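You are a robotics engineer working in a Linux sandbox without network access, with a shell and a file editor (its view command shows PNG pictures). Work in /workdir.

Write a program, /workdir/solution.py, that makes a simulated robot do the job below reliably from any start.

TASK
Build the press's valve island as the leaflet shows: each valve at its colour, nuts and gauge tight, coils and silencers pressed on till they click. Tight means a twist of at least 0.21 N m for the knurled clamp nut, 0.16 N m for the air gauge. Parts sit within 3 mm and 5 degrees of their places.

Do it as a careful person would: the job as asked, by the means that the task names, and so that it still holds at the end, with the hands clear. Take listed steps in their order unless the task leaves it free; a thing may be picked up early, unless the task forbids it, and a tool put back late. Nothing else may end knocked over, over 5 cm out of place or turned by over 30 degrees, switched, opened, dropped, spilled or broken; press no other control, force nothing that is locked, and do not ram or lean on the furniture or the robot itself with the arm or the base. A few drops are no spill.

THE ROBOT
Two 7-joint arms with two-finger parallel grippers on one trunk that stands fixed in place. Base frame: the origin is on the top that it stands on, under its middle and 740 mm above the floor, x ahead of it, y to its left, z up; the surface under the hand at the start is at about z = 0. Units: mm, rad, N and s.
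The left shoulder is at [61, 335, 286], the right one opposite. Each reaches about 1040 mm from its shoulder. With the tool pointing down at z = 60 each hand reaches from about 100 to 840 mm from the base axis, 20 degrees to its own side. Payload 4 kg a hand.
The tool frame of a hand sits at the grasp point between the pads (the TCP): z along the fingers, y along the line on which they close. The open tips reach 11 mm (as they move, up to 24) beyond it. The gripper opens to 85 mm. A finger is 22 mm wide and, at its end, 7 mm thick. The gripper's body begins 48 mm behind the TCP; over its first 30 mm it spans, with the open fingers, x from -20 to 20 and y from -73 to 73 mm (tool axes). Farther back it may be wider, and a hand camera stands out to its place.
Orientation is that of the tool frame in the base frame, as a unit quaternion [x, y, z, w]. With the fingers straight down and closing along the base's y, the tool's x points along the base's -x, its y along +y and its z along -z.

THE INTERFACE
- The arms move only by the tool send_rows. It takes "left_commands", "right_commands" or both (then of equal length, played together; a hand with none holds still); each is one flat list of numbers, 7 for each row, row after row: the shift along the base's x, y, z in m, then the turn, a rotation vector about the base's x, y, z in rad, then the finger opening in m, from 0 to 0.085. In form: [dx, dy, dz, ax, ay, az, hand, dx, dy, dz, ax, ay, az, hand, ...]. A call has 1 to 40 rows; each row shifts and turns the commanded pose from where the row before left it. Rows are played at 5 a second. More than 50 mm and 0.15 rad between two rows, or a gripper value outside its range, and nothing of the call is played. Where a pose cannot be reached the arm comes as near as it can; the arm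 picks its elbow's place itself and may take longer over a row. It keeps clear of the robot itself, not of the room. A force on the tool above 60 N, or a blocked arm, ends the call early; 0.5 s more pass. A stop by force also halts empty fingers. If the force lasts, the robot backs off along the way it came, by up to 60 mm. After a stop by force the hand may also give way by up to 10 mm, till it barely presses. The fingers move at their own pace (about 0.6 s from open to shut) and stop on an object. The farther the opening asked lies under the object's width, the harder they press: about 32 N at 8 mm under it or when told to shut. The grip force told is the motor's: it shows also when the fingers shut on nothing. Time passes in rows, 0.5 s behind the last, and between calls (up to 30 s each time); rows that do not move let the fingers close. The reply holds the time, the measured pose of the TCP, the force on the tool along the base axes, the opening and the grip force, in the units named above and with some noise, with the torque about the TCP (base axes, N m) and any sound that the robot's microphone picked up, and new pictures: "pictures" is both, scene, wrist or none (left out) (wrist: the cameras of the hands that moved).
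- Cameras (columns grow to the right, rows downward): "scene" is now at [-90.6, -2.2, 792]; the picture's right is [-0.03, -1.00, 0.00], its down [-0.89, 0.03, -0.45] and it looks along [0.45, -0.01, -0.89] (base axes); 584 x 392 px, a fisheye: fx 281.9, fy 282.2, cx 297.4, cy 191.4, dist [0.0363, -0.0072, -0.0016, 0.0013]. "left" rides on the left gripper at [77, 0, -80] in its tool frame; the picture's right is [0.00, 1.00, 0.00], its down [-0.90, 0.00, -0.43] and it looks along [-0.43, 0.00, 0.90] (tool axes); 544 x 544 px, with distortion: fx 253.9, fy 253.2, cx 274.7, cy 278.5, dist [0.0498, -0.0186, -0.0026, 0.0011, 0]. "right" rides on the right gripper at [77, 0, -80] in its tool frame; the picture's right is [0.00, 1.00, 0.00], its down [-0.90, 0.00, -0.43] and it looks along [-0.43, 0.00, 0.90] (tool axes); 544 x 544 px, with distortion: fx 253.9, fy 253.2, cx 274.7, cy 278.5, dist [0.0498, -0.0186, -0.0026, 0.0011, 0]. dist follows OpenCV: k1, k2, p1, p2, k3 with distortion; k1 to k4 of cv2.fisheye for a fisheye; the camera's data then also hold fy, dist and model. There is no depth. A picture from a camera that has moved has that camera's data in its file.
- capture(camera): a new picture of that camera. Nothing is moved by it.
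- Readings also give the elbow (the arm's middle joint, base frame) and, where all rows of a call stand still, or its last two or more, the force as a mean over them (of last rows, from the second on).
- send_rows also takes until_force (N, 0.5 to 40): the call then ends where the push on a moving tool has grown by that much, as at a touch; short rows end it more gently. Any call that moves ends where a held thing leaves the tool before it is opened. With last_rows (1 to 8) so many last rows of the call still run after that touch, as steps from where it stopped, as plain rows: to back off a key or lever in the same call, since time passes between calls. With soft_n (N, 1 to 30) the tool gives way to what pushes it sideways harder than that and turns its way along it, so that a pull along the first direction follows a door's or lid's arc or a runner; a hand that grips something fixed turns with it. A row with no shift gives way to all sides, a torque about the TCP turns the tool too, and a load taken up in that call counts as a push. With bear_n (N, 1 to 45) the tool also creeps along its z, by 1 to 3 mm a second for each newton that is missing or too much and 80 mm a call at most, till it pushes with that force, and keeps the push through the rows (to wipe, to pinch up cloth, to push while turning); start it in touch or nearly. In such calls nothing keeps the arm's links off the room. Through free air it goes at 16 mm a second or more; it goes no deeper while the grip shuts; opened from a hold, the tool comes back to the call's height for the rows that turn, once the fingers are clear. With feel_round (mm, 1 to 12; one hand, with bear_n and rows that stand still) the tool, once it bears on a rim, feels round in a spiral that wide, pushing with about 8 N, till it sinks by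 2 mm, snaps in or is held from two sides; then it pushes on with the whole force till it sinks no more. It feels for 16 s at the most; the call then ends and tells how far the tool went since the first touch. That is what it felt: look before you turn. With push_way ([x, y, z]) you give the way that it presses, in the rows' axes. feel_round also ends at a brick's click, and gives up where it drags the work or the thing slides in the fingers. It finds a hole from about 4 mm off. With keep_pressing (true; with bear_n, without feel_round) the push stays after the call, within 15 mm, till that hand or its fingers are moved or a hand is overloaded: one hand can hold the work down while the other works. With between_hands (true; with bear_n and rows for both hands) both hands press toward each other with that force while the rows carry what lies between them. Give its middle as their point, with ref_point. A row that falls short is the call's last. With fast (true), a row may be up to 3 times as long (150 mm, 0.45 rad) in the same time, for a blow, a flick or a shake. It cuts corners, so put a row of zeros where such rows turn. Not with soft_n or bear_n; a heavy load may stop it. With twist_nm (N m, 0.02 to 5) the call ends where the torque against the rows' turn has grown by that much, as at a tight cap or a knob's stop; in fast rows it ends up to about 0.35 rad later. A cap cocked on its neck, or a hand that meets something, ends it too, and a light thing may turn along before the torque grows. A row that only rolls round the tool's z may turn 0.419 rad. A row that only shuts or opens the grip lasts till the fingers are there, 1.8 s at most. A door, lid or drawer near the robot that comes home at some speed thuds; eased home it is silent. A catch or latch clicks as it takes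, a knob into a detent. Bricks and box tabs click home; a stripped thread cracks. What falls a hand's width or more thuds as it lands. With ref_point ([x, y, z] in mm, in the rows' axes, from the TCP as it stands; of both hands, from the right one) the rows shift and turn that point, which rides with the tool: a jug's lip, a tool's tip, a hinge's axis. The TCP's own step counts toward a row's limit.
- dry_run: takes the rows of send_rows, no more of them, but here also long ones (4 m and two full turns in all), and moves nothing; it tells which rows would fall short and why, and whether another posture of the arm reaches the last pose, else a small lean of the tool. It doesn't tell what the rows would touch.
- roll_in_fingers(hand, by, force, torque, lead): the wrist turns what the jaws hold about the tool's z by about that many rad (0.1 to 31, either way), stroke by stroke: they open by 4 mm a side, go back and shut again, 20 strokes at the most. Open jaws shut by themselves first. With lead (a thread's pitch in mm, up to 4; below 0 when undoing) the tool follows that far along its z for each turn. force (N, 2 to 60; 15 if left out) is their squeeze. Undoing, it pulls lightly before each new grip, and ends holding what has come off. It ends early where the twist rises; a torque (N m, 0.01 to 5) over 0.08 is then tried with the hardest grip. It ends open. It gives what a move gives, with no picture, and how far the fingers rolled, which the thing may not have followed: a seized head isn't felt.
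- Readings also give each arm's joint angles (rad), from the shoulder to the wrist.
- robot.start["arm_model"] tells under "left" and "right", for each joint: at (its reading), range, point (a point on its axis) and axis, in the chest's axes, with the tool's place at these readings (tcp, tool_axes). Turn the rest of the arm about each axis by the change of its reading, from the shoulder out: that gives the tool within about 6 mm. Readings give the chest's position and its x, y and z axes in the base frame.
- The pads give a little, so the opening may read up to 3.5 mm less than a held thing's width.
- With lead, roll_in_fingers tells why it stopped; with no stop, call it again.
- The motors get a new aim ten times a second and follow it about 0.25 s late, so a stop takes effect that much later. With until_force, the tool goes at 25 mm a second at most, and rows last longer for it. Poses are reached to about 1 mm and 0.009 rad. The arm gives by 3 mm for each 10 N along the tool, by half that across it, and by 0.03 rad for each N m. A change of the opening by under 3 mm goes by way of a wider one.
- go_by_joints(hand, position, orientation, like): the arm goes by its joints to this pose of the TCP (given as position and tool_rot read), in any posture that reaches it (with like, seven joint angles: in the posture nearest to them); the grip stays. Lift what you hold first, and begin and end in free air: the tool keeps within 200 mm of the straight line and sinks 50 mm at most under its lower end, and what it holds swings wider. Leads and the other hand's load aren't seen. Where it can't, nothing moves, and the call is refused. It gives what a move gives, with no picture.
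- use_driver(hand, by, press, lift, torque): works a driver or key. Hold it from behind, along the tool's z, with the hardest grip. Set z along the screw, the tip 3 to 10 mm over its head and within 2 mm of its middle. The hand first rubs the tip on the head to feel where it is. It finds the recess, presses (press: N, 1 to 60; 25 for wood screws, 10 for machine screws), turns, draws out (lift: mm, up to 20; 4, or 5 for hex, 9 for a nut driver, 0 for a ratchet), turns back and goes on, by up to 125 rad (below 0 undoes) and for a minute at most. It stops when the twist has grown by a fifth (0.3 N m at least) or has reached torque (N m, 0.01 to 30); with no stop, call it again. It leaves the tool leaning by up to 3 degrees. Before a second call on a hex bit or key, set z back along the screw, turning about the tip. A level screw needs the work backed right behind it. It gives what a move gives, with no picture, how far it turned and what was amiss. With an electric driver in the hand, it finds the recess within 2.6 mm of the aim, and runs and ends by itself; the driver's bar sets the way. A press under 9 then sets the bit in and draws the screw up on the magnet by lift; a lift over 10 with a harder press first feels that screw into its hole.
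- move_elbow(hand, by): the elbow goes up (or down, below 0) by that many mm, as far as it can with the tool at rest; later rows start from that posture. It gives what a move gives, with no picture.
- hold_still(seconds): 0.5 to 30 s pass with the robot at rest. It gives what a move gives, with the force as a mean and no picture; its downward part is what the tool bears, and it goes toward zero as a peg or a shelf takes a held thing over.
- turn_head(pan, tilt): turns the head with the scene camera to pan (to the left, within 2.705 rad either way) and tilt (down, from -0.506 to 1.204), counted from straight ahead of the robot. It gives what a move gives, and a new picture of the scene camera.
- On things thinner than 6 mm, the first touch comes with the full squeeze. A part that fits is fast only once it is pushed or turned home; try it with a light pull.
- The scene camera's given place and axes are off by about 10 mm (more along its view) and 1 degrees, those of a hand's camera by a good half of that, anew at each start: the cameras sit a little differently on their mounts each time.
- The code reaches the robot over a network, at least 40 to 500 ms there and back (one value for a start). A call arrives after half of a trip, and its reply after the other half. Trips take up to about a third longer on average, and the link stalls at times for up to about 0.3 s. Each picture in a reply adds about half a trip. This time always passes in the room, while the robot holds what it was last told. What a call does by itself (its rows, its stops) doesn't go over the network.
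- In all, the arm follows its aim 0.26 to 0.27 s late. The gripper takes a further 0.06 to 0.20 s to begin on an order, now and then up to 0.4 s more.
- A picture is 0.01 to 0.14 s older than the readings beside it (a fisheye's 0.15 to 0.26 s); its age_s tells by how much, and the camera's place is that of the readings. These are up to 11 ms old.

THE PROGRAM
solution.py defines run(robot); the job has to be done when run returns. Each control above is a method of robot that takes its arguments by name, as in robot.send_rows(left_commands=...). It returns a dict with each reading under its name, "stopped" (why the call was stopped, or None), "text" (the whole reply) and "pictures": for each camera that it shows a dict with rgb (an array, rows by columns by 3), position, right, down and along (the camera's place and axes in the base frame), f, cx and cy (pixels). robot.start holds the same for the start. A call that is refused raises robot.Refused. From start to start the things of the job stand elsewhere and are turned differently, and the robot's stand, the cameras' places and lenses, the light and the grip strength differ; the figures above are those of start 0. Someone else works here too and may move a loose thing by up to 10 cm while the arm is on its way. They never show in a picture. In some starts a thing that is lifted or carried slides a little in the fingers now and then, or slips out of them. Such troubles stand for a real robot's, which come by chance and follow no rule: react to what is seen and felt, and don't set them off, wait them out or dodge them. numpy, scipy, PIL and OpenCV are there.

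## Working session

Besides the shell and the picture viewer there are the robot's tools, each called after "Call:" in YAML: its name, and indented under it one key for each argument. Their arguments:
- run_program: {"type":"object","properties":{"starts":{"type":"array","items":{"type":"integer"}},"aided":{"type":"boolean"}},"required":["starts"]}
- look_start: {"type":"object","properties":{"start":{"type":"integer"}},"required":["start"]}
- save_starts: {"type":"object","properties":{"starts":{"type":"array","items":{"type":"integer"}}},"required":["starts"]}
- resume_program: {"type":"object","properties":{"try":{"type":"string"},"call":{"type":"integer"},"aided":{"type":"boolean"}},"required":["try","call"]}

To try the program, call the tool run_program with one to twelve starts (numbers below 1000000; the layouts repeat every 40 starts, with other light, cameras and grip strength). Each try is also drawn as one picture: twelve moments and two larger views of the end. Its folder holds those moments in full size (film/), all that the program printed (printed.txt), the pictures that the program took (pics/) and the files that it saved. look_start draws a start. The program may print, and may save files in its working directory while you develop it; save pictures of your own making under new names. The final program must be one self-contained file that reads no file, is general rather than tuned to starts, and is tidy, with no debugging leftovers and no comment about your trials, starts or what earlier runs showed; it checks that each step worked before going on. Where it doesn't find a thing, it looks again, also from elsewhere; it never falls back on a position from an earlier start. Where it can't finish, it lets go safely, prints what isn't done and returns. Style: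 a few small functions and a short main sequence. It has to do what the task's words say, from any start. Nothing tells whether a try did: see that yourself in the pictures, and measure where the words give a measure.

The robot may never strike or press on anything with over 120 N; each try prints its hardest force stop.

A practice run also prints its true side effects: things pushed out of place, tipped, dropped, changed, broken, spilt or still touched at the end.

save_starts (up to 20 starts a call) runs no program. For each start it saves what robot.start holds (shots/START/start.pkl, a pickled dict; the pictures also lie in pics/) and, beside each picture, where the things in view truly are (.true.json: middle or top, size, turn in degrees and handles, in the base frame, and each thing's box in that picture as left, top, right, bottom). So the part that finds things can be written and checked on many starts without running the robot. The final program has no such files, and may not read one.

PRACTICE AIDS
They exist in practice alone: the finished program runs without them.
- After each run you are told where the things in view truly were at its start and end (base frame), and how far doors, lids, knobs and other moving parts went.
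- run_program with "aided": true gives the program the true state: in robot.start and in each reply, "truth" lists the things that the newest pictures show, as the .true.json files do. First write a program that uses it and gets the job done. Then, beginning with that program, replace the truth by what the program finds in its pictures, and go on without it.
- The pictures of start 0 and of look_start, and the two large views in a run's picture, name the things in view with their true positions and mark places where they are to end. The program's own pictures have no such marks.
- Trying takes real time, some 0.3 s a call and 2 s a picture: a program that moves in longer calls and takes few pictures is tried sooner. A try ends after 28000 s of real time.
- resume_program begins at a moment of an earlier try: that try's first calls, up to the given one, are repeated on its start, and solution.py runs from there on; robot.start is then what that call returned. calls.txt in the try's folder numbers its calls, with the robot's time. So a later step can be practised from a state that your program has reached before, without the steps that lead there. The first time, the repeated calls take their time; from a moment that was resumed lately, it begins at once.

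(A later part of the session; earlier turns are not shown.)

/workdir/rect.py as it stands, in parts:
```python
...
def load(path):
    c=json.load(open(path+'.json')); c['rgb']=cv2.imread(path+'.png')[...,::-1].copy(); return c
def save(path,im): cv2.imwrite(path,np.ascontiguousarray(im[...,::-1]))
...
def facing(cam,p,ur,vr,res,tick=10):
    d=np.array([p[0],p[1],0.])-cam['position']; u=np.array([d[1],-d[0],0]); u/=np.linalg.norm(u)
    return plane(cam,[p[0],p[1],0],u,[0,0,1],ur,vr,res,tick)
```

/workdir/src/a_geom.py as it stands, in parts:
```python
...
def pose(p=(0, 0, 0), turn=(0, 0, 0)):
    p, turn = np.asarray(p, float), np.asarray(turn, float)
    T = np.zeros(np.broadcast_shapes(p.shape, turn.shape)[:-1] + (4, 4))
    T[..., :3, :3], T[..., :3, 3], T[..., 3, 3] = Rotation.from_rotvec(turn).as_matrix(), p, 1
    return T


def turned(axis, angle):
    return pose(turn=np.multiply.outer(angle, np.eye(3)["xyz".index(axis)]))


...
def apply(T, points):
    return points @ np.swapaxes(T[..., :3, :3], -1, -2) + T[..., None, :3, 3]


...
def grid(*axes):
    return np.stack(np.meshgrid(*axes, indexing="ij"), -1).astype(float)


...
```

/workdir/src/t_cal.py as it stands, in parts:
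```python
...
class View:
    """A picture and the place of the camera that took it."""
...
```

```bash
cd /workdir
for s in 2 8 9 10 19; do head -4 runs/013_start$s/printed.txt | cut -c1-250; done; sed -n 5,27p runs/013_start10/printed.txt | cut -c1-170
```

```text
   #1 11.6 l go_b n0  p[175.7, 650.0, 340.1] F[0.2, 0.2, -0.3] g85.2 q[-1.2, 0.1, 0.1, 1.7, -0.0, 1.4, -1.6]  
   #2 23.8 r go_b n0  p[175.6, -649.3, 340.0] F[-0.6, -0.5, -0.8] g85.3 q[-1.1, 0.1, 0.2, 1.7, -0.0, 1.4, -1.5]  
   #3 25.1 r turn n0 {'pan': 0.0, 'tilt': 1.15} p[175.8, -649.2, 340.0] F[0.0, 0.1, 0.1] g85.3 q[-1.1, 0.1, 0.2, 1.7, -0.0, 1.4, -1.5]   PIC0
[272.  -4.   0.]
   #1 12.6 l go_b n0  p[176.7, 649.1, 339.7] F[-0.5, -0.6, 0.6] g85.1 q[-1.2, 0.1, 0.1, 1.7, -0.0, 1.4, -1.6]  
   #2 24.4 r go_b n0  p[176.6, -649.4, 339.6] F[0.4, -1.0, -0.2] g85.2 q[-1.2, 0.1, 0.1, 1.7, -0.0, 1.4, -1.6]  
   #3 25.7 r turn n0 {'pan': 0.0, 'tilt': 1.15} p[176.7, -649.4, 339.8] F[1.1, 0.3, 0.5] g85.2 q[-1.2, 0.1, 0.1, 1.7, -0.0, 1.4, -1.6]   PIC0
[228. -88.   0.]
   #1 12.5 l go_b n0  p[176.5, 649.6, 340.1] F[-0.6, -0.1, -0.2] g85.3 q[-1.1, 0.1, 0.2, 1.7, -0.0, 1.4, -1.6]  
   #2 17.7 r go_b n0  p[175.9, -649.6, 340.4] F[-0.4, 0.0, 0.5] g85.1 q[-1.1, 0.1, 0.1, 1.7, -0.0, 1.4, -1.6]  
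   #3 19.1 r turn n0 {'pan': 0.0, 'tilt': 1.15} p[176.2, -649.6, 340.4] F[-0.2, 1.3, -0.3] g85.1 q[-1.1, 0.1, 0.1, 1.7, -0.0, 1.4, -1.6]   PIC0
[ 228. -208.    0.]
   #1 12.4 l go_b n0  p[176.4, 649.3, 339.7] F[-0.6, -0.3, 0.7] g85.3 q[-1.1, 0.1, 0.2, 1.7, -0.0, 1.4, -1.6]  
   #2 16.2 r go_b n0  p[175.7, -649.7, 340.2] F[0.0, 0.3, 0.2] g84.9 q[-1.1, 0.1, 0.2, 1.7, -0.0, 1.4, -1.6]  
   #3 17.5 r turn n0 {'pan': 0.0, 'tilt': 1.15} p[175.9, -649.6, 340.2] F[-0.3, 0.4, 0.1] g84.9 q[-1.1, 0.1, 0.2, 1.7, -0.0, 1.4, -1.6]   PIC0
[ 232. -200.    0.]
   #1 3.7 l go_b n0  p[175.9, 649.6, 339.8] F[0.6, 0.0, -0.3] g84.8 q[-1.1, 0.1, 0.2, 1.7, -0.0, 1.4, -1.5]  
   #2 15.7 r go_b n0  p[176.3, -649.6, 339.7] F[0.6, 0.0, -0.7] g85.2 q[-1.1, 0.1, 0.1, 1.7, -0.0, 1.4, -1.6]  
   #3 17.4 r turn n0 {'pan': 0.0, 'tilt': 1.15} p[176.4, -649.5, 339.6] F[-0.2, 1.0, 0.0] g85.2 q[-1.1, 0.1, 0.1, 1.7, -0.0, 1.4, -1.6]   PIC0
[224. 188.   0.]
   #4 20.1 l send n6  p[-66.3, 687.1, 331.5] F[-0.2, 0.0, -0.4] g85.3 q[-1.5, 0.2, 0.5, 1.6, -0.1, 1.4, -1.5]  
   #5 21.1 l send n2  p[-66.3, 687.1, 331.5] F[-0.8, 0.0, -0.6] g85.3 q[-1.5, 0.2, 0.5, 1.6, -0.1, 1.4, -1.5]   PIC1
   #6 23.3 l send n7  p[219.2, 674.4, 328.9] F[0.5, 0.4, -1.0] g85.3 q[-1.0, 0.2, 0.2, 1.6, -0.0, 1.4, -1.5]  
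   #7 24.6 l send n2  p[218.3, 674.6, 329.4] F[0.4, 0.0, 0.0] g85.3 q[-1.0, 0.2, 0.2, 1.6, -0.0, 1.4, -1.5]   PIC2
   #8 26.9 l send n7  p[416.1, 459.9, 329.3] F[0.8, -0.1, -0.2] g85.3 q[-0.5, 0.2, -0.2, 1.6, 0.0, 1.4, -1.6]  
   #9 28.0 l send n2  p[415.9, 460.4, 329.6] F[0.7, 0.1, 0.5] g85.3 q[-0.5, 0.2, -0.2, 1.6, 0.0, 1.4, -1.6]   PIC3
   #10 30.3 l send n7  p[402.5, 169.7, 330.1] F[1.1, 0.1, -1.4] g85.3 q[-0.0, 0.2, -0.5, 1.6, 0.1, 1.4, -1.7]  
   #11 31.4 l send n2  p[402.5, 169.8, 330.1] F[0.5, 1.0, -0.7] g85.3 q[-0.0, 0.2, -0.5, 1.6, 0.1, 1.4, -1.7]   PIC4
   #12 33.7 l send n7  p[192.1, -25.8, 330.8] F[-0.1, -0.1, -0.3] g85.3 q[0.5, 0.3, -0.9, 1.6, 0.2, 1.4, -1.8]  
   #13 34.8 l send n2  p[192.6, -25.9, 330.9] F[0.1, 0.5, 0.2] g85.3 q[0.5, 0.3, -0.9, 1.6, 0.2, 1.4, -1.8]   PIC5
   #14 36.6 l send n5  p[176.9, -143.6, 141.1] F[1.0, -0.7, 1.0] g85.3 q[0.9, 0.7, -0.7, 1.6, 0.5, 1.0, -2.2]  
   #15 37.6 l send n2  p[177.0, -143.2, 141.3] F[-0.4, -0.3, 0.1] g85.3 q[0.9, 0.7, -0.7, 1.6, 0.5, 1.0, -2.2]   PIC6
want [ 179. -142.  144.] [ 1.32  0.59  0.    1.61 -0.    0.94 -1.81]
   #16 40.0 l send n8  p[157.4, -218.4, 163.5] F[0.5, -0.2, 1.2] g85.3 q[0.9, 1.1, -1.0, 0.9, 0.5, 1.6, -1.1]  
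   #17 41.1 l send n2  p[157.5, -218.1, 162.4] F[0.7, 0.5, -0.1] g85.3 q[0.9, 1.1, -1.0, 0.9, 0.5, 1.6, -1.1]   PIC7
want [ 157. -217.  160.] [ 1.27  0.91  0.    0.97 -0.23  1.53 -0.67]
   #18 43.1 l send n6  p[222.0, -169.1, 254.7] F[0.7, -0.1, 0.7] g85.3 q[0.7, 0.8, -1.2, 1.2, 0.7, 1.5, -0.5]  
   #19 44.2 l send n2  p[221.9, -169.2, 254.6] F[-0.3, 0.1, 0.0] g85.3 q[0.7, 0.8, -1.2, 1.2, 0.7, 1.5, -0.5]   PIC8
want [ 222. -170.  254.] [1.26 0.55 0.   1.28 0.   1.31 0.  ]
   #20 46.1 l send n6  p[116.5, -89.0, 228.9] F[0.7, 0.6, 1.0] g85.3 q[0.4, 0.8, -1.6, 1.9, 0.8, 1.1, -0.1]  
   #21 47.2 l send n2  p[116.6, -89.3, 228.9] F[-1.2, -0.3, -0.4] g85.3 q[0.4, 0.8, -1.6, 1.9, 0.8, 1.1, -0.1]   PIC9
want [115. -90. 229.] [ 1.31  0.23  0.    1.91 -0.24  0.82  0.87]
   #22 49.8 l send n8  p[279.8, -220.9, 142.3] F[-1.1, 0.4, 0.5] g85.3 q[0.7, 1.2, -1.4, 1.1, 1.2, 1.6, 1.3]  
```

```bash
cd /workdir; cat > dev.py <<'E'
import pickle, numpy as np, cv2, sys
from rect import grid as mont, save
def read(run):
    out=[]; f=open(f'runs/{run}/log.pkl','rb')
    while True:
        try: out.append(pickle.load(f))
        except Exception: return out
def pics(run):
    "list of (hand, reply) for the replies with pictures"
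    return [(list(l['r']['pictures'])[0],l['r']) for l in read(run) if l['r'].get('pictures')]
def views(S,run):
    from scipy.spatial.transform import Rotation
    V=[]
    for h,r in pics(run):
        if h=='scene': v=S.View(r['pictures'][h])
        else: v=S.View(r['pictures'][h],S.pose(r[h+'_position'],Rotation.from_quat(r[h+'_tool_rot']).as_rotvec()),r[h+'_finger_gap'])
        v.name=h; v.truth=r.get('truth'); v.reply=r; V.append(v)
    return V
if __name__=='__main__':
    P=pics(sys.argv[1]); cols=int(sys.argv[2]); sc=float(sys.argv[3]); ims=[]
    for i in map(int,sys.argv[4:]):
        h,r=P[i]; im=r['pictures'][h]['rgb']; im=im if h=='scene' else im[::-1,::-1]
        im=cv2.resize(im,None,fx=sc,fy=sc,interpolation=cv2.INTER_AREA); cv2.putText(im,str(i),(4,16),0,.6,(255,255,0),2); ims.append(im)
    save('pics/m.png',mont(ims,cols))
E
python3 dev.py 013_start9 5 0.66 $(seq 1 20)
```

```text
(no output)
```

View /workdir/pics/m.png

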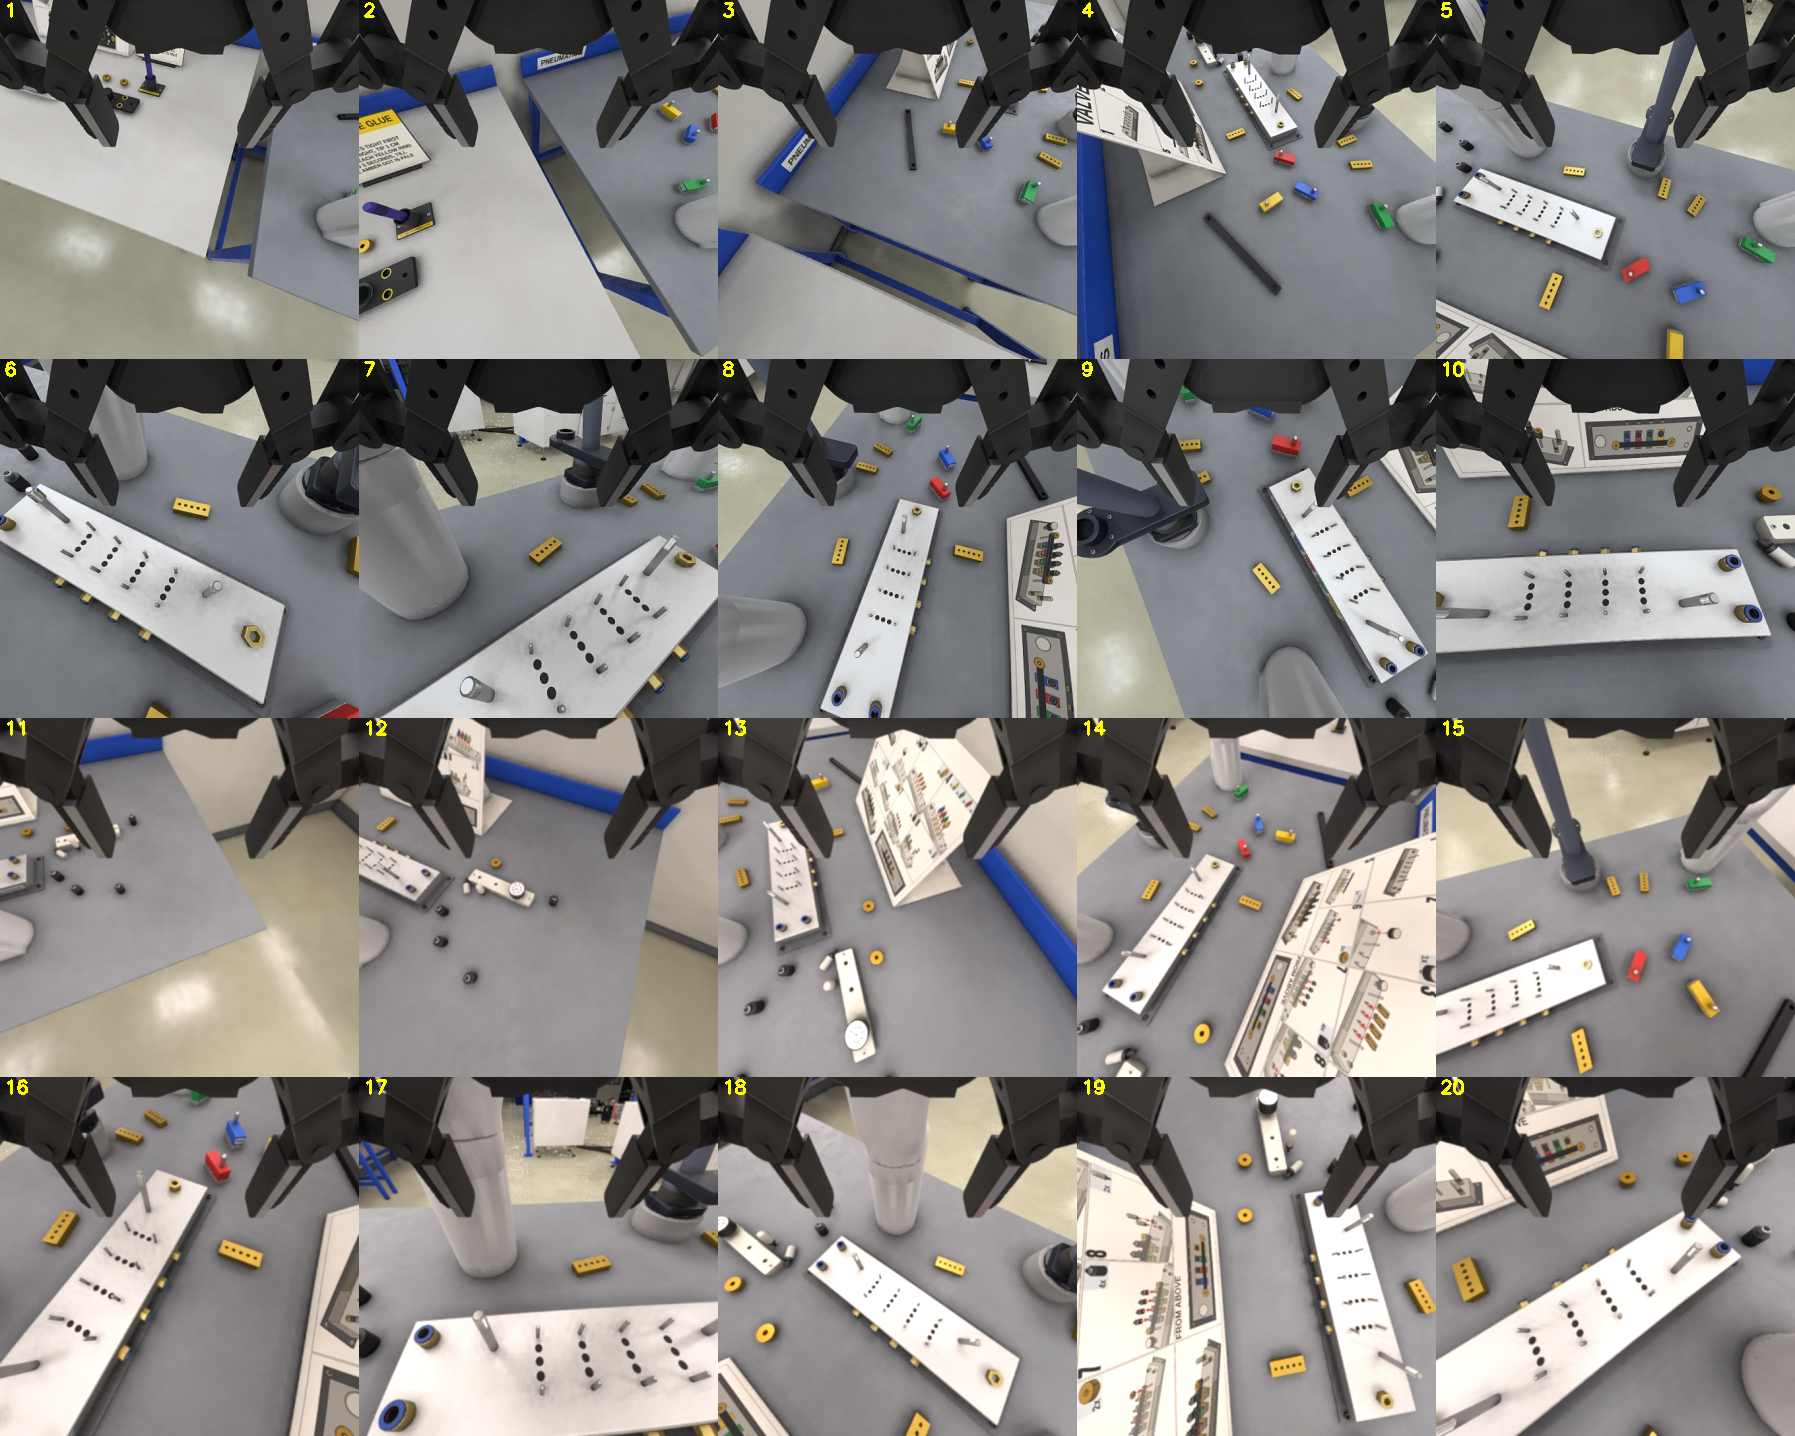

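```bash
cd /workdir; cat > src/b_view.py <<'E'


# ---------------------------------------------------------------- pictures

CAMERA = np.array([77.0, 0, -80])


class View:
    """A picture and the place of the camera that took it."""

    def __init__(self, picture, hand=None, gap=85.0, mount=np.zeros(6)):
        self.lens, self.rgb, self.hand, self.gap = picture, picture["rgb"], hand, gap
        self.grey = self.rgb.mean(2, dtype=np.float32)
        self.nominal = pose(picture["position"] if hand is None else apply(hand, CAMERA)[0])
        axes = np.array([picture["right"], picture["down"], picture["along"]]).T
        self.nominal[:3, :3] = Rotation.from_matrix(axes).as_matrix()
        self.remount(mount)

    def remount(self, mount):
        self.T = self.nominal @ pose(mount[:3], mount[3:])
        return self

    def project(self, points):
        x, y, z = np.moveaxis((points - self.T[:3, 3]) @ self.T[:3, :3], -1, 0)
        k = self.lens["dist"]
        if self.lens["model"] == "fisheye":
            r = np.hypot(x, y) + 1e-9
            angle = np.arctan2(r, z)
            scale = angle * np.polyval([*k[::-1], 1], angle ** 2) / r
            u, v = x * scale, y * scale
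        else:
            x, y = x / np.maximum(z, 1), y / np.maximum(z, 1)
            r2 = np.minimum(x * x + y * y, 3)
            scale = 1 + r2 * (k[0] + r2 * k[1])
            u = x * scale + 2 * k[2] * x * y + k[3] * (r2 + 2 * x * x)
            v = y * scale + 2 * k[3] * x * y + k[2] * (r2 + 2 * y * y)
        return np.stack([self.lens["cx"] + self.lens["f"] * u, self.lens["cy"] + self.lens["fy"] * v], -1)

    def sample(self, image, points):
        uv = self.project(points).astype(np.float32)
        return cv2.remap(image, uv[..., 0], uv[..., 1], cv2.INTER_LINEAR)


def level_grid(xs, ys, z):
    return grid(xs, ys, (z,))[:, :, 0]


def best_match(image, template, mask=None):
    """Quality and place (row, column of its middle) of the template's best match."""
    match = cv2.matchTemplate(image, np.float32(template), cv2.TM_CCOEFF_NORMED, mask=mask)
    match = np.nan_to_num(match, posinf=0, neginf=0)
    i, j = np.unravel_index(match.argmax(), match.shape)
    return match[i, j], i + template.shape[0] // 2, j + template.shape[1] // 2
E
cat > src/c_cal.py <<'E'


# ---------------------------------------------------------------- the manifold and the cameras' mounts

TOP = 34.0
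PORTS = grid((-10, 0, 10), (-60, -20, 20, 60), (TOP,)).reshape(-1, 3)


def locate_manifold(view):
    """Rough pose of the manifold, by its bright top face on the dark table."""
    points = level_grid(np.arange(20, 620, 4), np.arange(-600, 600, 4), TOP)
    image = np.log(view.sample(view.grey, points) + 5)
    offsets = level_grid(np.arange(-120, 121, 4), np.arange(-224, 225, 4), 0)
    fits = []
    for angle in radians(np.arange(-30, 31, 2)):
        outside = (abs(offsets @ turned("z", angle)[:3, :2]) - (44.5, 179)).max(-1)
        fits.append((*best_match(image, outside < 0, np.float32(outside < 22)), angle))
    quality, i, j, angle = max(fits)
    return pose((*points[i, j, :2], 0), (0, 0, angle)) if quality > 0.6 else None


def see_ports(view, manifold):
    """The manifold's air ports that a picture shows clearly, and their pixels."""
    points = level_grid(np.arange(-60, 60, 0.5), np.arange(-110, 110, 0.5), TOP)
    image = view.sample(view.grey, apply(manifold, points))
    offsets = level_grid(np.arange(-20, 20.1, 0.5), np.arange(-70, 70.1, 0.5), TOP)
    quality, i, j = best_match(image, np.clip(norm(offsets[:, :, None] - PORTS, axis=-1).min(-1), 2, 4.5))
    around = level_grid(np.arange(-6, 6.1, 0.25), np.arange(-6, 6.1, 0.25), 0)
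    r = norm(around, axis=-1)
    seen = []
    for port in PORTS:
        centre = port + points[i, j] * (1, 1, 0)
        for _ in range(6):
            patch = view.sample(view.grey, apply(manifold, centre + around))
            light, dark = np.median(patch[(r > 4.5) & (r < 6)]), patch[r < 1.5].mean()
            depth = (light - patch) / max(light - dark, 1)
            weight = np.clip(depth - 0.3, 0, 0.6) * (r < 4.8)
            centre = centre + np.tensordot(weight, around, 2) / (weight.sum() + 1e-9)
        if quality > 0.45 and dark < 0.65 * light and depth[(r > 4.3) & (r < 4.9)].max() < 0.4:
            seen.append((port, view.project(apply(manifold, centre))[0]))
    return seen


def adjust(views, sightings, manifold):
    """The manifold's pose and the camera's mounting error that best explain the ports seen."""
    def moved(x):
        return manifold @ pose(x[:3], (0, 0, x[3]))

    def errors(x):
        pixels = [view.remount(x[4:]).project(apply(moved(x), np.array([p for p, _ in seen]))) - [uv for _, uv in seen]
                  for view, seen in zip(views, sightings) if seen]
        priors = np.r_[moved(x)[2, 3] / 0.3, x[:2] / 100, x[3], x[4:7] / 6, x[7:] / 0.012]
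        return np.r_[np.concatenate(pixels).ravel() / 0.15, priors]

    x = least_squares(errors, np.zeros(10), x_scale="jac").x
    result = least_squares(errors, x, loss="soft_l1", x_scale="jac")
    return moved(result.x), result.x[4:], np.median(abs(result.fun)) * 0.15
E
cat src/a_geom.py src/b_view.py src/c_cal.py > core.py
cat > t7.py <<'E'
import core as S, numpy as np, pickle, time
from dev import *
np.set_printoptions(suppress=True,linewidth=200)
out={}
for s in (2,3,8,9,10,11,19,21):
    V=views(S,f'013_start{s}'); M0=S.locate_manifold(V[0])
    for h,W in (('left',V[6:11]),('right',V[16:21])):
        t=time.time(); M=M0; mount=np.zeros(6); vs=[];ss=[]
        for v in W:
            vs.append(v); ss.append(S.see_ports(v.remount(mount),M))
            if any(ss): M,mount,e=S.adjust(vs,ss,M)
        ss=[S.see_ports(v.remount(mount),M) for v in vs]; M,mount,e=S.adjust(vs,ss,M)
        print(s,h,[len(x) for x in ss],M[:3,3].round(2),np.degrees(np.arctan2(M[1,0],M[0,0])).round(2),mount[:3].round(1),np.degrees(mount[3:]).round(2),round(e,3),round(time.time()-t,1))
        out[s,h]=(M,mount)
pickle.dump(out,open('cal13.pkl','wb'))
E
python3 t7.py
```

```text
2 left [12, 12, 12, 8, 12] [274.86   0.21   0.12] -0.02 [ 7.4 -5.6  4.4] [-0.15  0.44  0.32] 0.035 2.3
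2 right [9, 10, 12, 8, 12] [275.02   0.23   0.8 ] 0.01 [0.4 2.9 4.2] [-0.24  0.53 -0.06] 0.052 2.2
3 left [12, 12, 12, 8, 12] [274.84  -0.08  -0.04] -0.07 [-2.5  0.4 -0.1] [-0.07 -0.42  0.22] 0.044 2.4
3 right [9, 10, 12, 8, 12] [274.83  -0.05   0.09] 0.02 [ 0.2  1.1 -0.2] [-0.13 -0.47  0.09] 0.043 2.3
8 left [12, 8, 12, 9, 12] [ 223.66 -102.41   14.51] -1.44 [ -7.7   7.4 -12.2] [-0.78  1.45  2.13] 0.417 2.7
8 right [9, 10, 12, 8, 12] [ 225.   -100.28    0.5 ] -0.03 [6.  0.9 5. ] [ 0.42 -0.2  -0.19] 0.072 2.0
9 left [12, 12, 12, 9, 12] [ 225.12 -199.73    0.08] -0.03 [ 0.5  2.8 -3.5] [-0.52 -0.06 -0.35] 0.048 2.1
9 right [9, 12, 12, 8, 12] [ 225.   -199.82    0.4 ] -0.01 [2.7 0.9 6.4] [-0.38 -0.16 -0.18] 0.066 2.4
10 left [12, 12, 12, 9, 12] [ 225.24 -200.      0.08] 0.05 [-10.4   3.3  -0.5] [ 0.45  0.55 -0.05] 0.045 2.3
10 right [9, 11, 12, 8, 12] [ 225.04 -199.97   -0.89] 0.04 [ 0.1  0.7 -3.2] [-0.43 -0.17  0.18] 0.061 1.7
11 left [12, 12, 12, 8, 12] [274.61  49.98   1.2 ] 0.06 [-1.1  4.  -5.4] [-0.22  0.07 -0.4 ] 0.068 1.8
11 right [9, 9, 12, 8, 12] [274.52  50.35   0.61] -0.04 [ -6.2   0.7 -14.2] [0.34 0.18 0.31] 0.046 2.1
19 left [12, 12, 12, 9, 12] [225.06 200.18   1.38] 0.05 [ 6.2 -5.2  1. ] [-0.53 -0.88  0.13] 0.07 2.3
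19 right [9, 8, 12, 9, 12] [224.73 201.13  15.6 ] -1.67 [  6.8   4.6 -16.3] [-0.21 -0.78  1.32] 0.107 2.8
21 left [11, 8, 12, 8, 12] [275.53 148.59  21.61] -1.04 [ -3.5  13.9 -15.3] [0.36 0.44 1.95] 0.42 3.0
21 right [10, 6, 12, 9, 10] [276.16 144.94  30.95] 1.38 [-63.9 -21.6 -48.7] [-6.87 11.31  4.66] 2.273 2.7
```

```bash
cd /workdir; cat > t8.py <<'E'
import core as S, numpy as np, pickle, time
from dev import *
np.set_printoptions(suppress=True,linewidth=200)
ims=[]
for s,h,m in ((8,'left',(225,-100,0)),(19,'right',(225,200,0)),(21,'right',(275,150,0)),(11,'left',(275,50,0))):
    V=views(S,f'013_start{s}'); M=S.pose(m); print(S.locate_manifold(V[0])[:3,3])
    for v in V[6:11] if h=='left' else V[16:21]:
        P=S.apply(M,S.level_grid(np.arange(-60, 60, 0.35), np.arange(-110, 110, 0.6), S.TOP)); im=v.sample(v.rgb,P).copy()
        ss=S.see_ports(v,M); print(s,len(ss),np.round(np.mean([v.project(S.apply(M,p))[0]-uv for p,uv in ss],0),1), np.round(np.std([v.project(S.apply(M,p))[0]-uv for p,uv in ss],0),1),v.lens['age_s'])
        ims.append(im)
print({k:x for k,x in v.lens.items() if k!='rgb'})
save('pics/m.png',mont(ims,5))
E
python3 t8.py
```

```text
[228. -88.   0.]
8 12 [-1.1  6.7] [0.9 1. ] 0.044
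8 8 [-6.4 -4.4] [0.5 0.8] 0.055
8 12 [1.3 7.8] [0.4 1.5] 0.032
8 9 [5.3 6.9] [1.  1.2] 0.045
8 12 [2.  8.4] [2.  0.6] 0.05
[224. 188.   0.]
19 9 [ 7.9 -1.2] [0.9 0.6] 0.037
19 8 [  9.6 -20.5] [3.3 4.9] 0.029
19 12 [ 3.8 -0.8] [0.1 0.3] 0.03
19 9 [ 3.2 -0.1] [0.1 0.3] 0.017
19 12 [ 6.4 -1.5] [0.7 0.3] 0.033
[248. 128.   0.]
21 10 [-0.6 -7.7] [0.2 0.8] 0.034
21 0 nan nan 0.035
21 12 [ 0.7 -4.7] [0.1 0.3] 0.036
21 9 [ 1.5 -4.1] [0.2 0.1] 0.037
21 10 [-0.8 -7.1] [0.3 0.2] 0.038
[280.  48.   0.]
11 12 [0.9 3.5] [1.1 0.6] 0.026
11 12 [-5.  2.] [1.6 0.9] 0.031
11 12 [-1.4  2.6] [0.1 0.5] 0.051
11 8 [-3.1  4.9] [0.3 0.4] 0.037
11 12 [-1.3  4.4] [1.4 0.2] 0.032
{'position': array([256.8,  20.8, 223.4]), 'right': array([-0.3032,  0.9529,  0.0055]), 'down': array([0.8614, 0.2716, 0.4294]), 'along': array([ 0.4077,  0.135 , -0.9031]), 'f': 253.9, 'cx': 274.7, 'cy': 278.5, 'fy': 253.2, 'dist': array([ 0.0498, -0.0186, -0.0026,  0.0011,  0.    ]), 'model': 'radial', 'age_s': 0.032}
numpy/_core/fromnumeric.py:3860: RuntimeWarning: Mean of empty slice.
  return _methods._mean(a, axis=axis, dtype=dtype,
numpy/_core/_methods.py:144: RuntimeWarning: invalid value encountered in scalar divide
  ret = ret.dtype.type(ret / rcount)
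numpy/_core/_methods.py:222: RuntimeWarning: Degrees of freedom <= 0 for slice
  ret = _var(a, axis=axis, dtype=dtype, out=out, ddof=ddof,
numpy/_core/_methods.py:180: RuntimeWarning: invalid value encountered in divide
  arrmean = um.true_divide(arrmean, div, out=arrmean,
numpy/_core/_methods.py:214: RuntimeWarning: invalid value encountered in scalar divide
  ret = ret.dtype.type(ret / rcount)
```

View /workdir/pics/m.png

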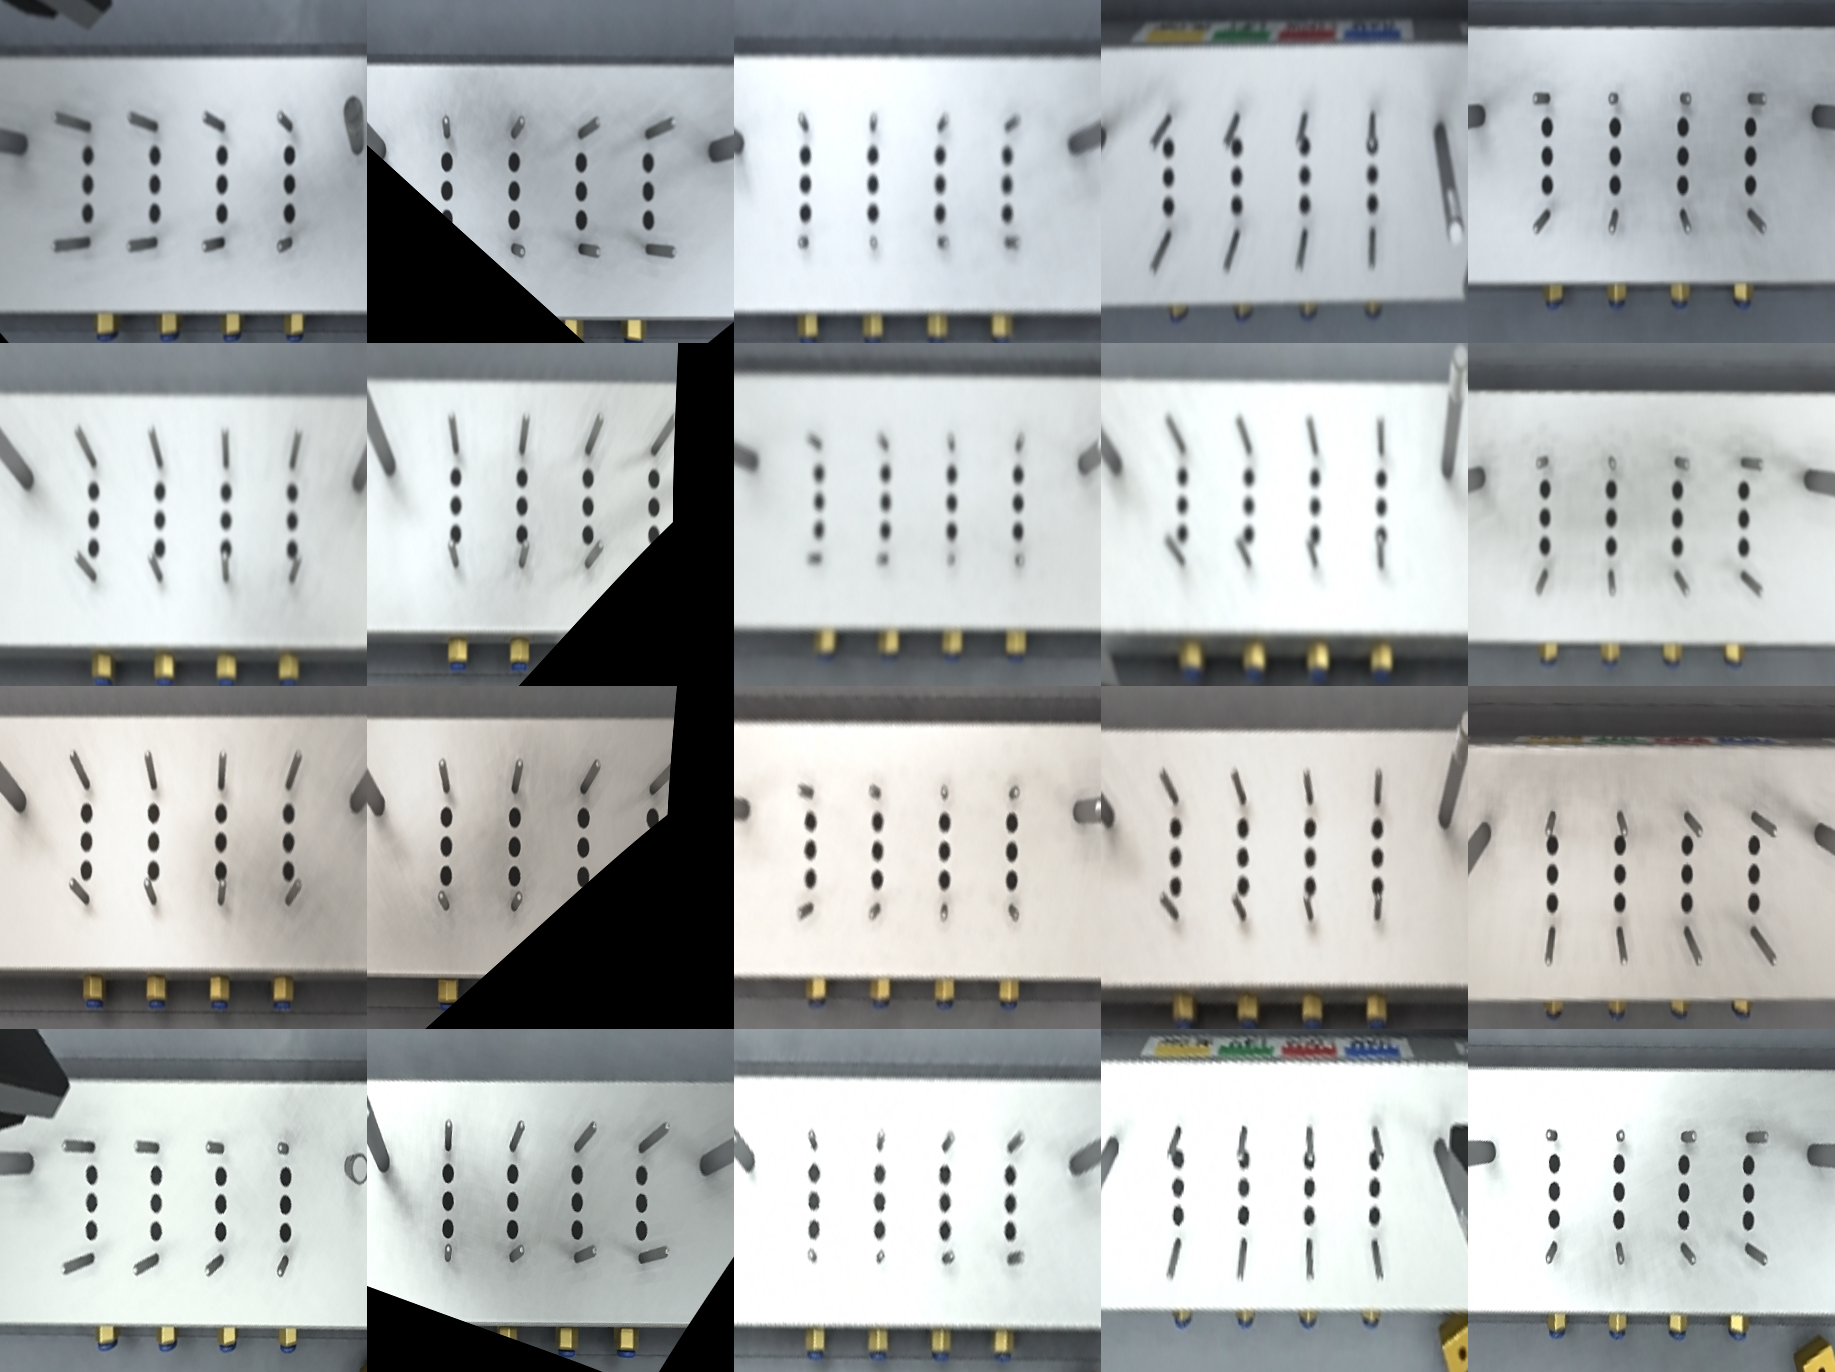

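```bash
cd /workdir; python3 - <<'E'
import re
p='src/c_cal.py'; s=open(p).read()
a=s.index('def see_ports'); s=s[:a]+'''def see_ports(view, manifold, reach):
    """The manifold's air ports that a picture shows clearly, each with its pixel."""
    points = level_grid(np.arange(-20 - reach, 20 + reach, 0.5), np.arange(-70 - reach, 70 + reach, 0.5), TOP)
    offsets = level_grid(np.arange(-20, 20.1, 0.5), np.arange(-70, 70.1, 0.5), TOP)
    template = np.clip(norm(offsets[:, :, None] - PORTS, axis=-1).min(-1), 2, 4.5)
    quality, i, j = best_match(view.sample(view.grey, apply(manifold, points)), template)
    around = level_grid(np.arange(-6, 6.1, 0.25), np.arange(-6, 6.1, 0.25), 0)
    r = norm(around, axis=-1)
    eye = (inv(manifold) @ view.T)[:3, 3]
    seen = []
    for port in PORTS[PORTS[:, 0] * eye[0] < 1.5 * eye[2]]:
        centre = port + points[i, j] * (1, 1, 0)
        for _ in range(6):
            patch = view.sample(view.grey, apply(manifold, centre + around))
            light, dark = np.median(patch[(r > 4.5) & (r < 6)]), patch[r < 1.5].mean()
            depth = (light - patch) / max(light - dark, 1)
            weight = np.clip(depth - 0.3, 0, 0.6) * (r < 4.8)
            centre = centre + np.tensordot(weight, around, 2) / (weight.sum() + 1e-9)
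        if quality > 0.4 and dark < 0.65 * light and depth[(r > 4.3) & (r < 4.9)].max() < 0.4:
            seen.append((port, view.project(apply(manifold, centre))[0]))
    return seen


def adjust(sightings, manifold):
    """The manifold's pose and the camera's mounting error that best explain the ports seen, and the misfit."""
    def moved(x):
        return manifold @ pose((x[0], x[1], 0), (0, 0, x[2]))

    def errors(x):
        pixels = [view.remount(x[3:]).project(apply(moved(x), port))[0] - pixel for view, port, pixel in sightings]
        return np.r_[np.ravel(pixels) / 0.2, x / np.repeat((100, 6, 0.012), 3)]

    x = least_squares(errors, np.zeros(9), x_scale="jac").x
    result = least_squares(errors, x, loss="soft_l1", x_scale="jac")
    return moved(result.x), result.x[3:], np.percentile(abs(result.fun), 85) * 0.2
'''
s=s.replace('''        pixels = [view.remount(x[3:]).project(apply(moved(x), port))[0] - pixel for view, port, pixel in sightings]
        return np.r_[np.ravel(pixels) / 0.2, x''','''        misses = [view.remount(x[3:]).project(apply(moved(x), ports)) - pixels for view, ports, pixels in sightings]
        return np.r_[np.concatenate(misses).ravel() / 0.2, x''')
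s=s.replace('''    seen = []
    for port in''','''    ports, pixels = [], []
    for port in''').replace('''            seen.append((port, view.project(apply(manifold, centre))[0]))
    return seen''','''            ports.append(port)
            pixels.append(view.project(apply(manifold, centre))[0])
    return [(view, np.array(ports), np.array(pixels))] if len(ports) >= 5 else []''')
open(p,'w').write(s)
p='src/b_view.py'; s=open(p).read(); s=s.replace("cv2.INTER_LINEAR)","cv2.INTER_LINEAR, borderMode=cv2.BORDER_REPLICATE)"); open(p,'w').write(s)
E
cat src/a_geom.py src/b_view.py src/c_cal.py > core.py
cat > t7.py <<'E'
import core as S, numpy as np, pickle, time
from dev import *
np.set_printoptions(suppress=True,linewidth=200)
out={}
for s in (2,3,8,9,10,11,19,21):
    V=views(S,f'013_start{s}'); M0=S.locate_manifold(V[0])
    for h,W in (('left',V[6:11]),('right',V[16:21])):
        t=time.time(); M=M0; mount=np.zeros(6); ss=[]
        for v in [W[i] for i in (2,0,1,3,4)]:
            ss+=S.see_ports(v.remount(mount),M,18 if ss else 50)
            if ss: M,mount,e=S.adjust(ss,M)
        print(s,h,[len(x[1]) for x in ss],M[:2,3].round(2),np.degrees(np.arctan2(M[1,0],M[0,0])).round(2),mount[:3].round(1),np.degrees(mount[3:]).round(2),round(e,3),round(time.time()-t,1))
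        out[s,h]=(M,mount)
pickle.dump(out,open('cal13.pkl','wb'))
E
python3 t7.py
```

```text
2 left [12, 12, 12, 8, 12] [274.85   0.21] -0.03 [ 7.4 -5.7  4.4] [-0.16  0.45  0.33] 0.116 1.3
2 right [12, 8, 8, 8, 12] [274.91   0.21] -0.0 [0.4 2.1 4.6] [-0.35  0.52 -0.05] 0.163 0.9
3 left [12, 12, 8, 8, 12] [274.84  -0.08] -0.06 [-2.5  0.5 -0.1] [-0.07 -0.43  0.21] 0.094 1.2
3 right [12, 8, 8, 8, 12] [274.82  -0.05] 0.02 [ 0.2  1.  -0.1] [-0.14 -0.47  0.1 ] 0.092 1.0
8 left [12, 12, 11, 8, 12] [ 225.16 -100.22] 0.03 [0.7 1.1 4.5] [-0.96  0.2   0.01] 0.148 1.3
8 right [12, 8, 8, 8, 12] [ 224.94 -100.3 ] -0.04 [6.  0.5 5.3] [ 0.35 -0.19 -0.17] 0.159 1.1
9 left [12, 12, 12, 8, 12] [ 225.12 -199.72] -0.03 [ 0.5  2.7 -3.5] [-0.53 -0.05 -0.34] 0.133 1.3
9 right [12, 8, 8, 8, 12] [ 224.94 -199.81] -0.01 [2.6 0.5 6.6] [-0.44 -0.16 -0.17] 0.15 1.3
10 left [12, 12, 12, 8, 12] [ 225.24 -200.  ] 0.04 [-10.5   3.2  -0.4] [ 0.44  0.56 -0.04] 0.143 0.9
10 right [12, 8, 8, 8, 12] [ 225.16 -199.98] 0.05 [ 0.1  1.5 -3.7] [-0.3  -0.18  0.16] 0.193 1.1
11 left [12, 12, 8, 8, 12] [274.51  49.93] -0.06 [-1.5  3.  -4.5] [-0.33  0.12 -0.25] 0.174 1.3
11 right [12, 8, 8, 8, 12] [274.43  50.33] -0.04 [ -6.2   0.1 -13.9] [0.25 0.19 0.31] 0.141 1.0
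19 left [12, 12, 8, 8, 12] [224.98 200.11] -0.07 [ 5.9 -6.4  2. ] [-0.7  -0.82  0.25] 0.24 1.1
19 right [12, 8, 8, 8, 12] [225.05 200.23] -0.02 [ 4.5  0.  -2.3] [ 0.07  0.06 -0.21] 0.221 1.1
21 left [12, 8, 10, 8, 8] [275.06 150.09] 0.03 [-0.2  2.8  6.1] [-0.28  0.14  0.44] 0.229 1.2
21 right [12, 8, 6, 8, 8] [274.77 150.14] 0.05 [-2.9 -6.3  0.3] [-0.21  0.69  0.03] 0.211 1.1
```

```bash
cd /workdir; cat > t9.py <<'E'
import pickle, numpy as np, cv2, glob
from rect import *
C=[]
for run in ('007','008','009','010','011','012'):
    try: L=pickle.load(open(f'runs/{run}_start0/log.pkl','rb'))
    except Exception as e: print(run,e); continue
    for i,l in enumerate(L):
        for t in l.get('truth') or []:
            c=l['cam']; p=np.array(t['centre']); uv=project(c,p); d=p-c['position']
            if 30<uv[0]<514 and 30<uv[1]<330 and d@c['along']>0: C.append((t['name'],np.linalg.norm(d),np.degrees(np.arccos(-d[2]/np.linalg.norm(d))),run,i,uv,c,t))
ims=[]
for name in ('nut','coil','silencer','gauge','red valve','yellow valve','plate'):
    K=sorted([c for c in C if name in c[0]],key=lambda c:c[1]/(0.3+np.sin(np.radians(c[2]))))[:6]
    for c in K:
        print(name,round(c[1]),round(c[2]),c[3],c[4],c[7]['centre'],end=' | ')
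        im=facing(c[6],c[7]['centre'],(-36,36),(c[7]['centre'][2]-33,c[7]['centre'][2]+33),.25,10); ims.append(im)
    print()
    ims+=[ims[-1]*0]*(6-len(K))
save('pics/m.png',grid(ims,6))
E
python3 t9.py
```

```text
nut 127 43 012 14 [261.0, -200.0, 91.0] | nut 220 93 012 8 [382.0, -40.0, 181.0] | nut 212 38 011 4 [458.0, -322.0, 7.0] | nut 214 38 012 5 [458.0, -322.0, 7.0] | nut 187 27 012 15 [261.0, -200.0, 91.0] | nut 187 27 012 16 [261.0, -200.0, 91.0] | 
coil 247 43 011 10 [234.0, -362.0, 16.0] | coil 248 42 012 12 [234.0, -362.0, 16.0] | coil 260 46 011 10 [251.0, -415.0, 16.0] | coil 261 45 012 12 [251.0, -415.0, 16.0] | coil 294 39 012 13 [251.0, -415.0, 16.0] | coil 296 39 011 11 [251.0, -415.0, 16.0] | 
silencer 221 90 011 13 [378.0, -40.0, 169.0] | silencer 231 41 008 1 [388.0, -366.0, 24.0] | silencer 232 41 008 0 [388.0, -366.0, 24.0] | silencer 193 26 011 10 [388.0, -366.0, 24.0] | silencer 194 26 012 12 [388.0, -366.0, 24.0] | silencer 214 23 012 15 [300.0, -258.0, 60.0] | 
gauge 155 29 009 11 [275.0, 55.0, 54.0] | gauge 161 27 009 3 [275.0, 55.0, 54.0] | gauge 191 26 008 0 [355.0, -485.0, 28.0] | gauge 146 15 009 21 [275.0, 55.0, 54.0] | gauge 170 17 009 24 [275.0, 55.0, 54.0] | gauge 194 22 009 10 [275.0, 55.0, 54.0] | 
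red valve 178 41 008 7 [396.0, 25.0, 24.0] | red valve 174 35 010 18 [274.0, -79.0, 68.0] | red valve 175 35 011 2 [274.0, -79.0, 68.0] | red valve 175 34 012 2 [274.0, -79.0, 68.0] | red valve 212 48 008 3 [396.0, 25.0, 24.0] | red valve 150 25 012 9 [275.0, -77.0, 68.0] | 
yellow valve 138 34 012 14 [275.0, -159.0, 70.0] | yellow valve 117 19 010 10 [276.0, -159.0, 70.0] | yellow valve 195 37 009 5 [413.0, 184.0, 24.0] | yellow valve 140 18 011 8 [275.0, -159.0, 70.0] | yellow valve 140 18 012 9 [275.0, -159.0, 70.0] | yellow valve 238 41 009 4 [413.0, 184.0, 24.0] | 
plate 161 29 010 6 [275.0, -160.0, 40.0] | plate 164 28 012 14 [275.0, -160.0, 40.0] | plate 231 37 009 13 [339.0, 332.0, 6.0] | plate 230 37 009 12 [339.0, 332.0, 6.0] | plate 146 15 010 10 [275.0, -160.0, 40.0] | plate 188 25 010 0 [339.0, 332.0, 6.0] | 
```

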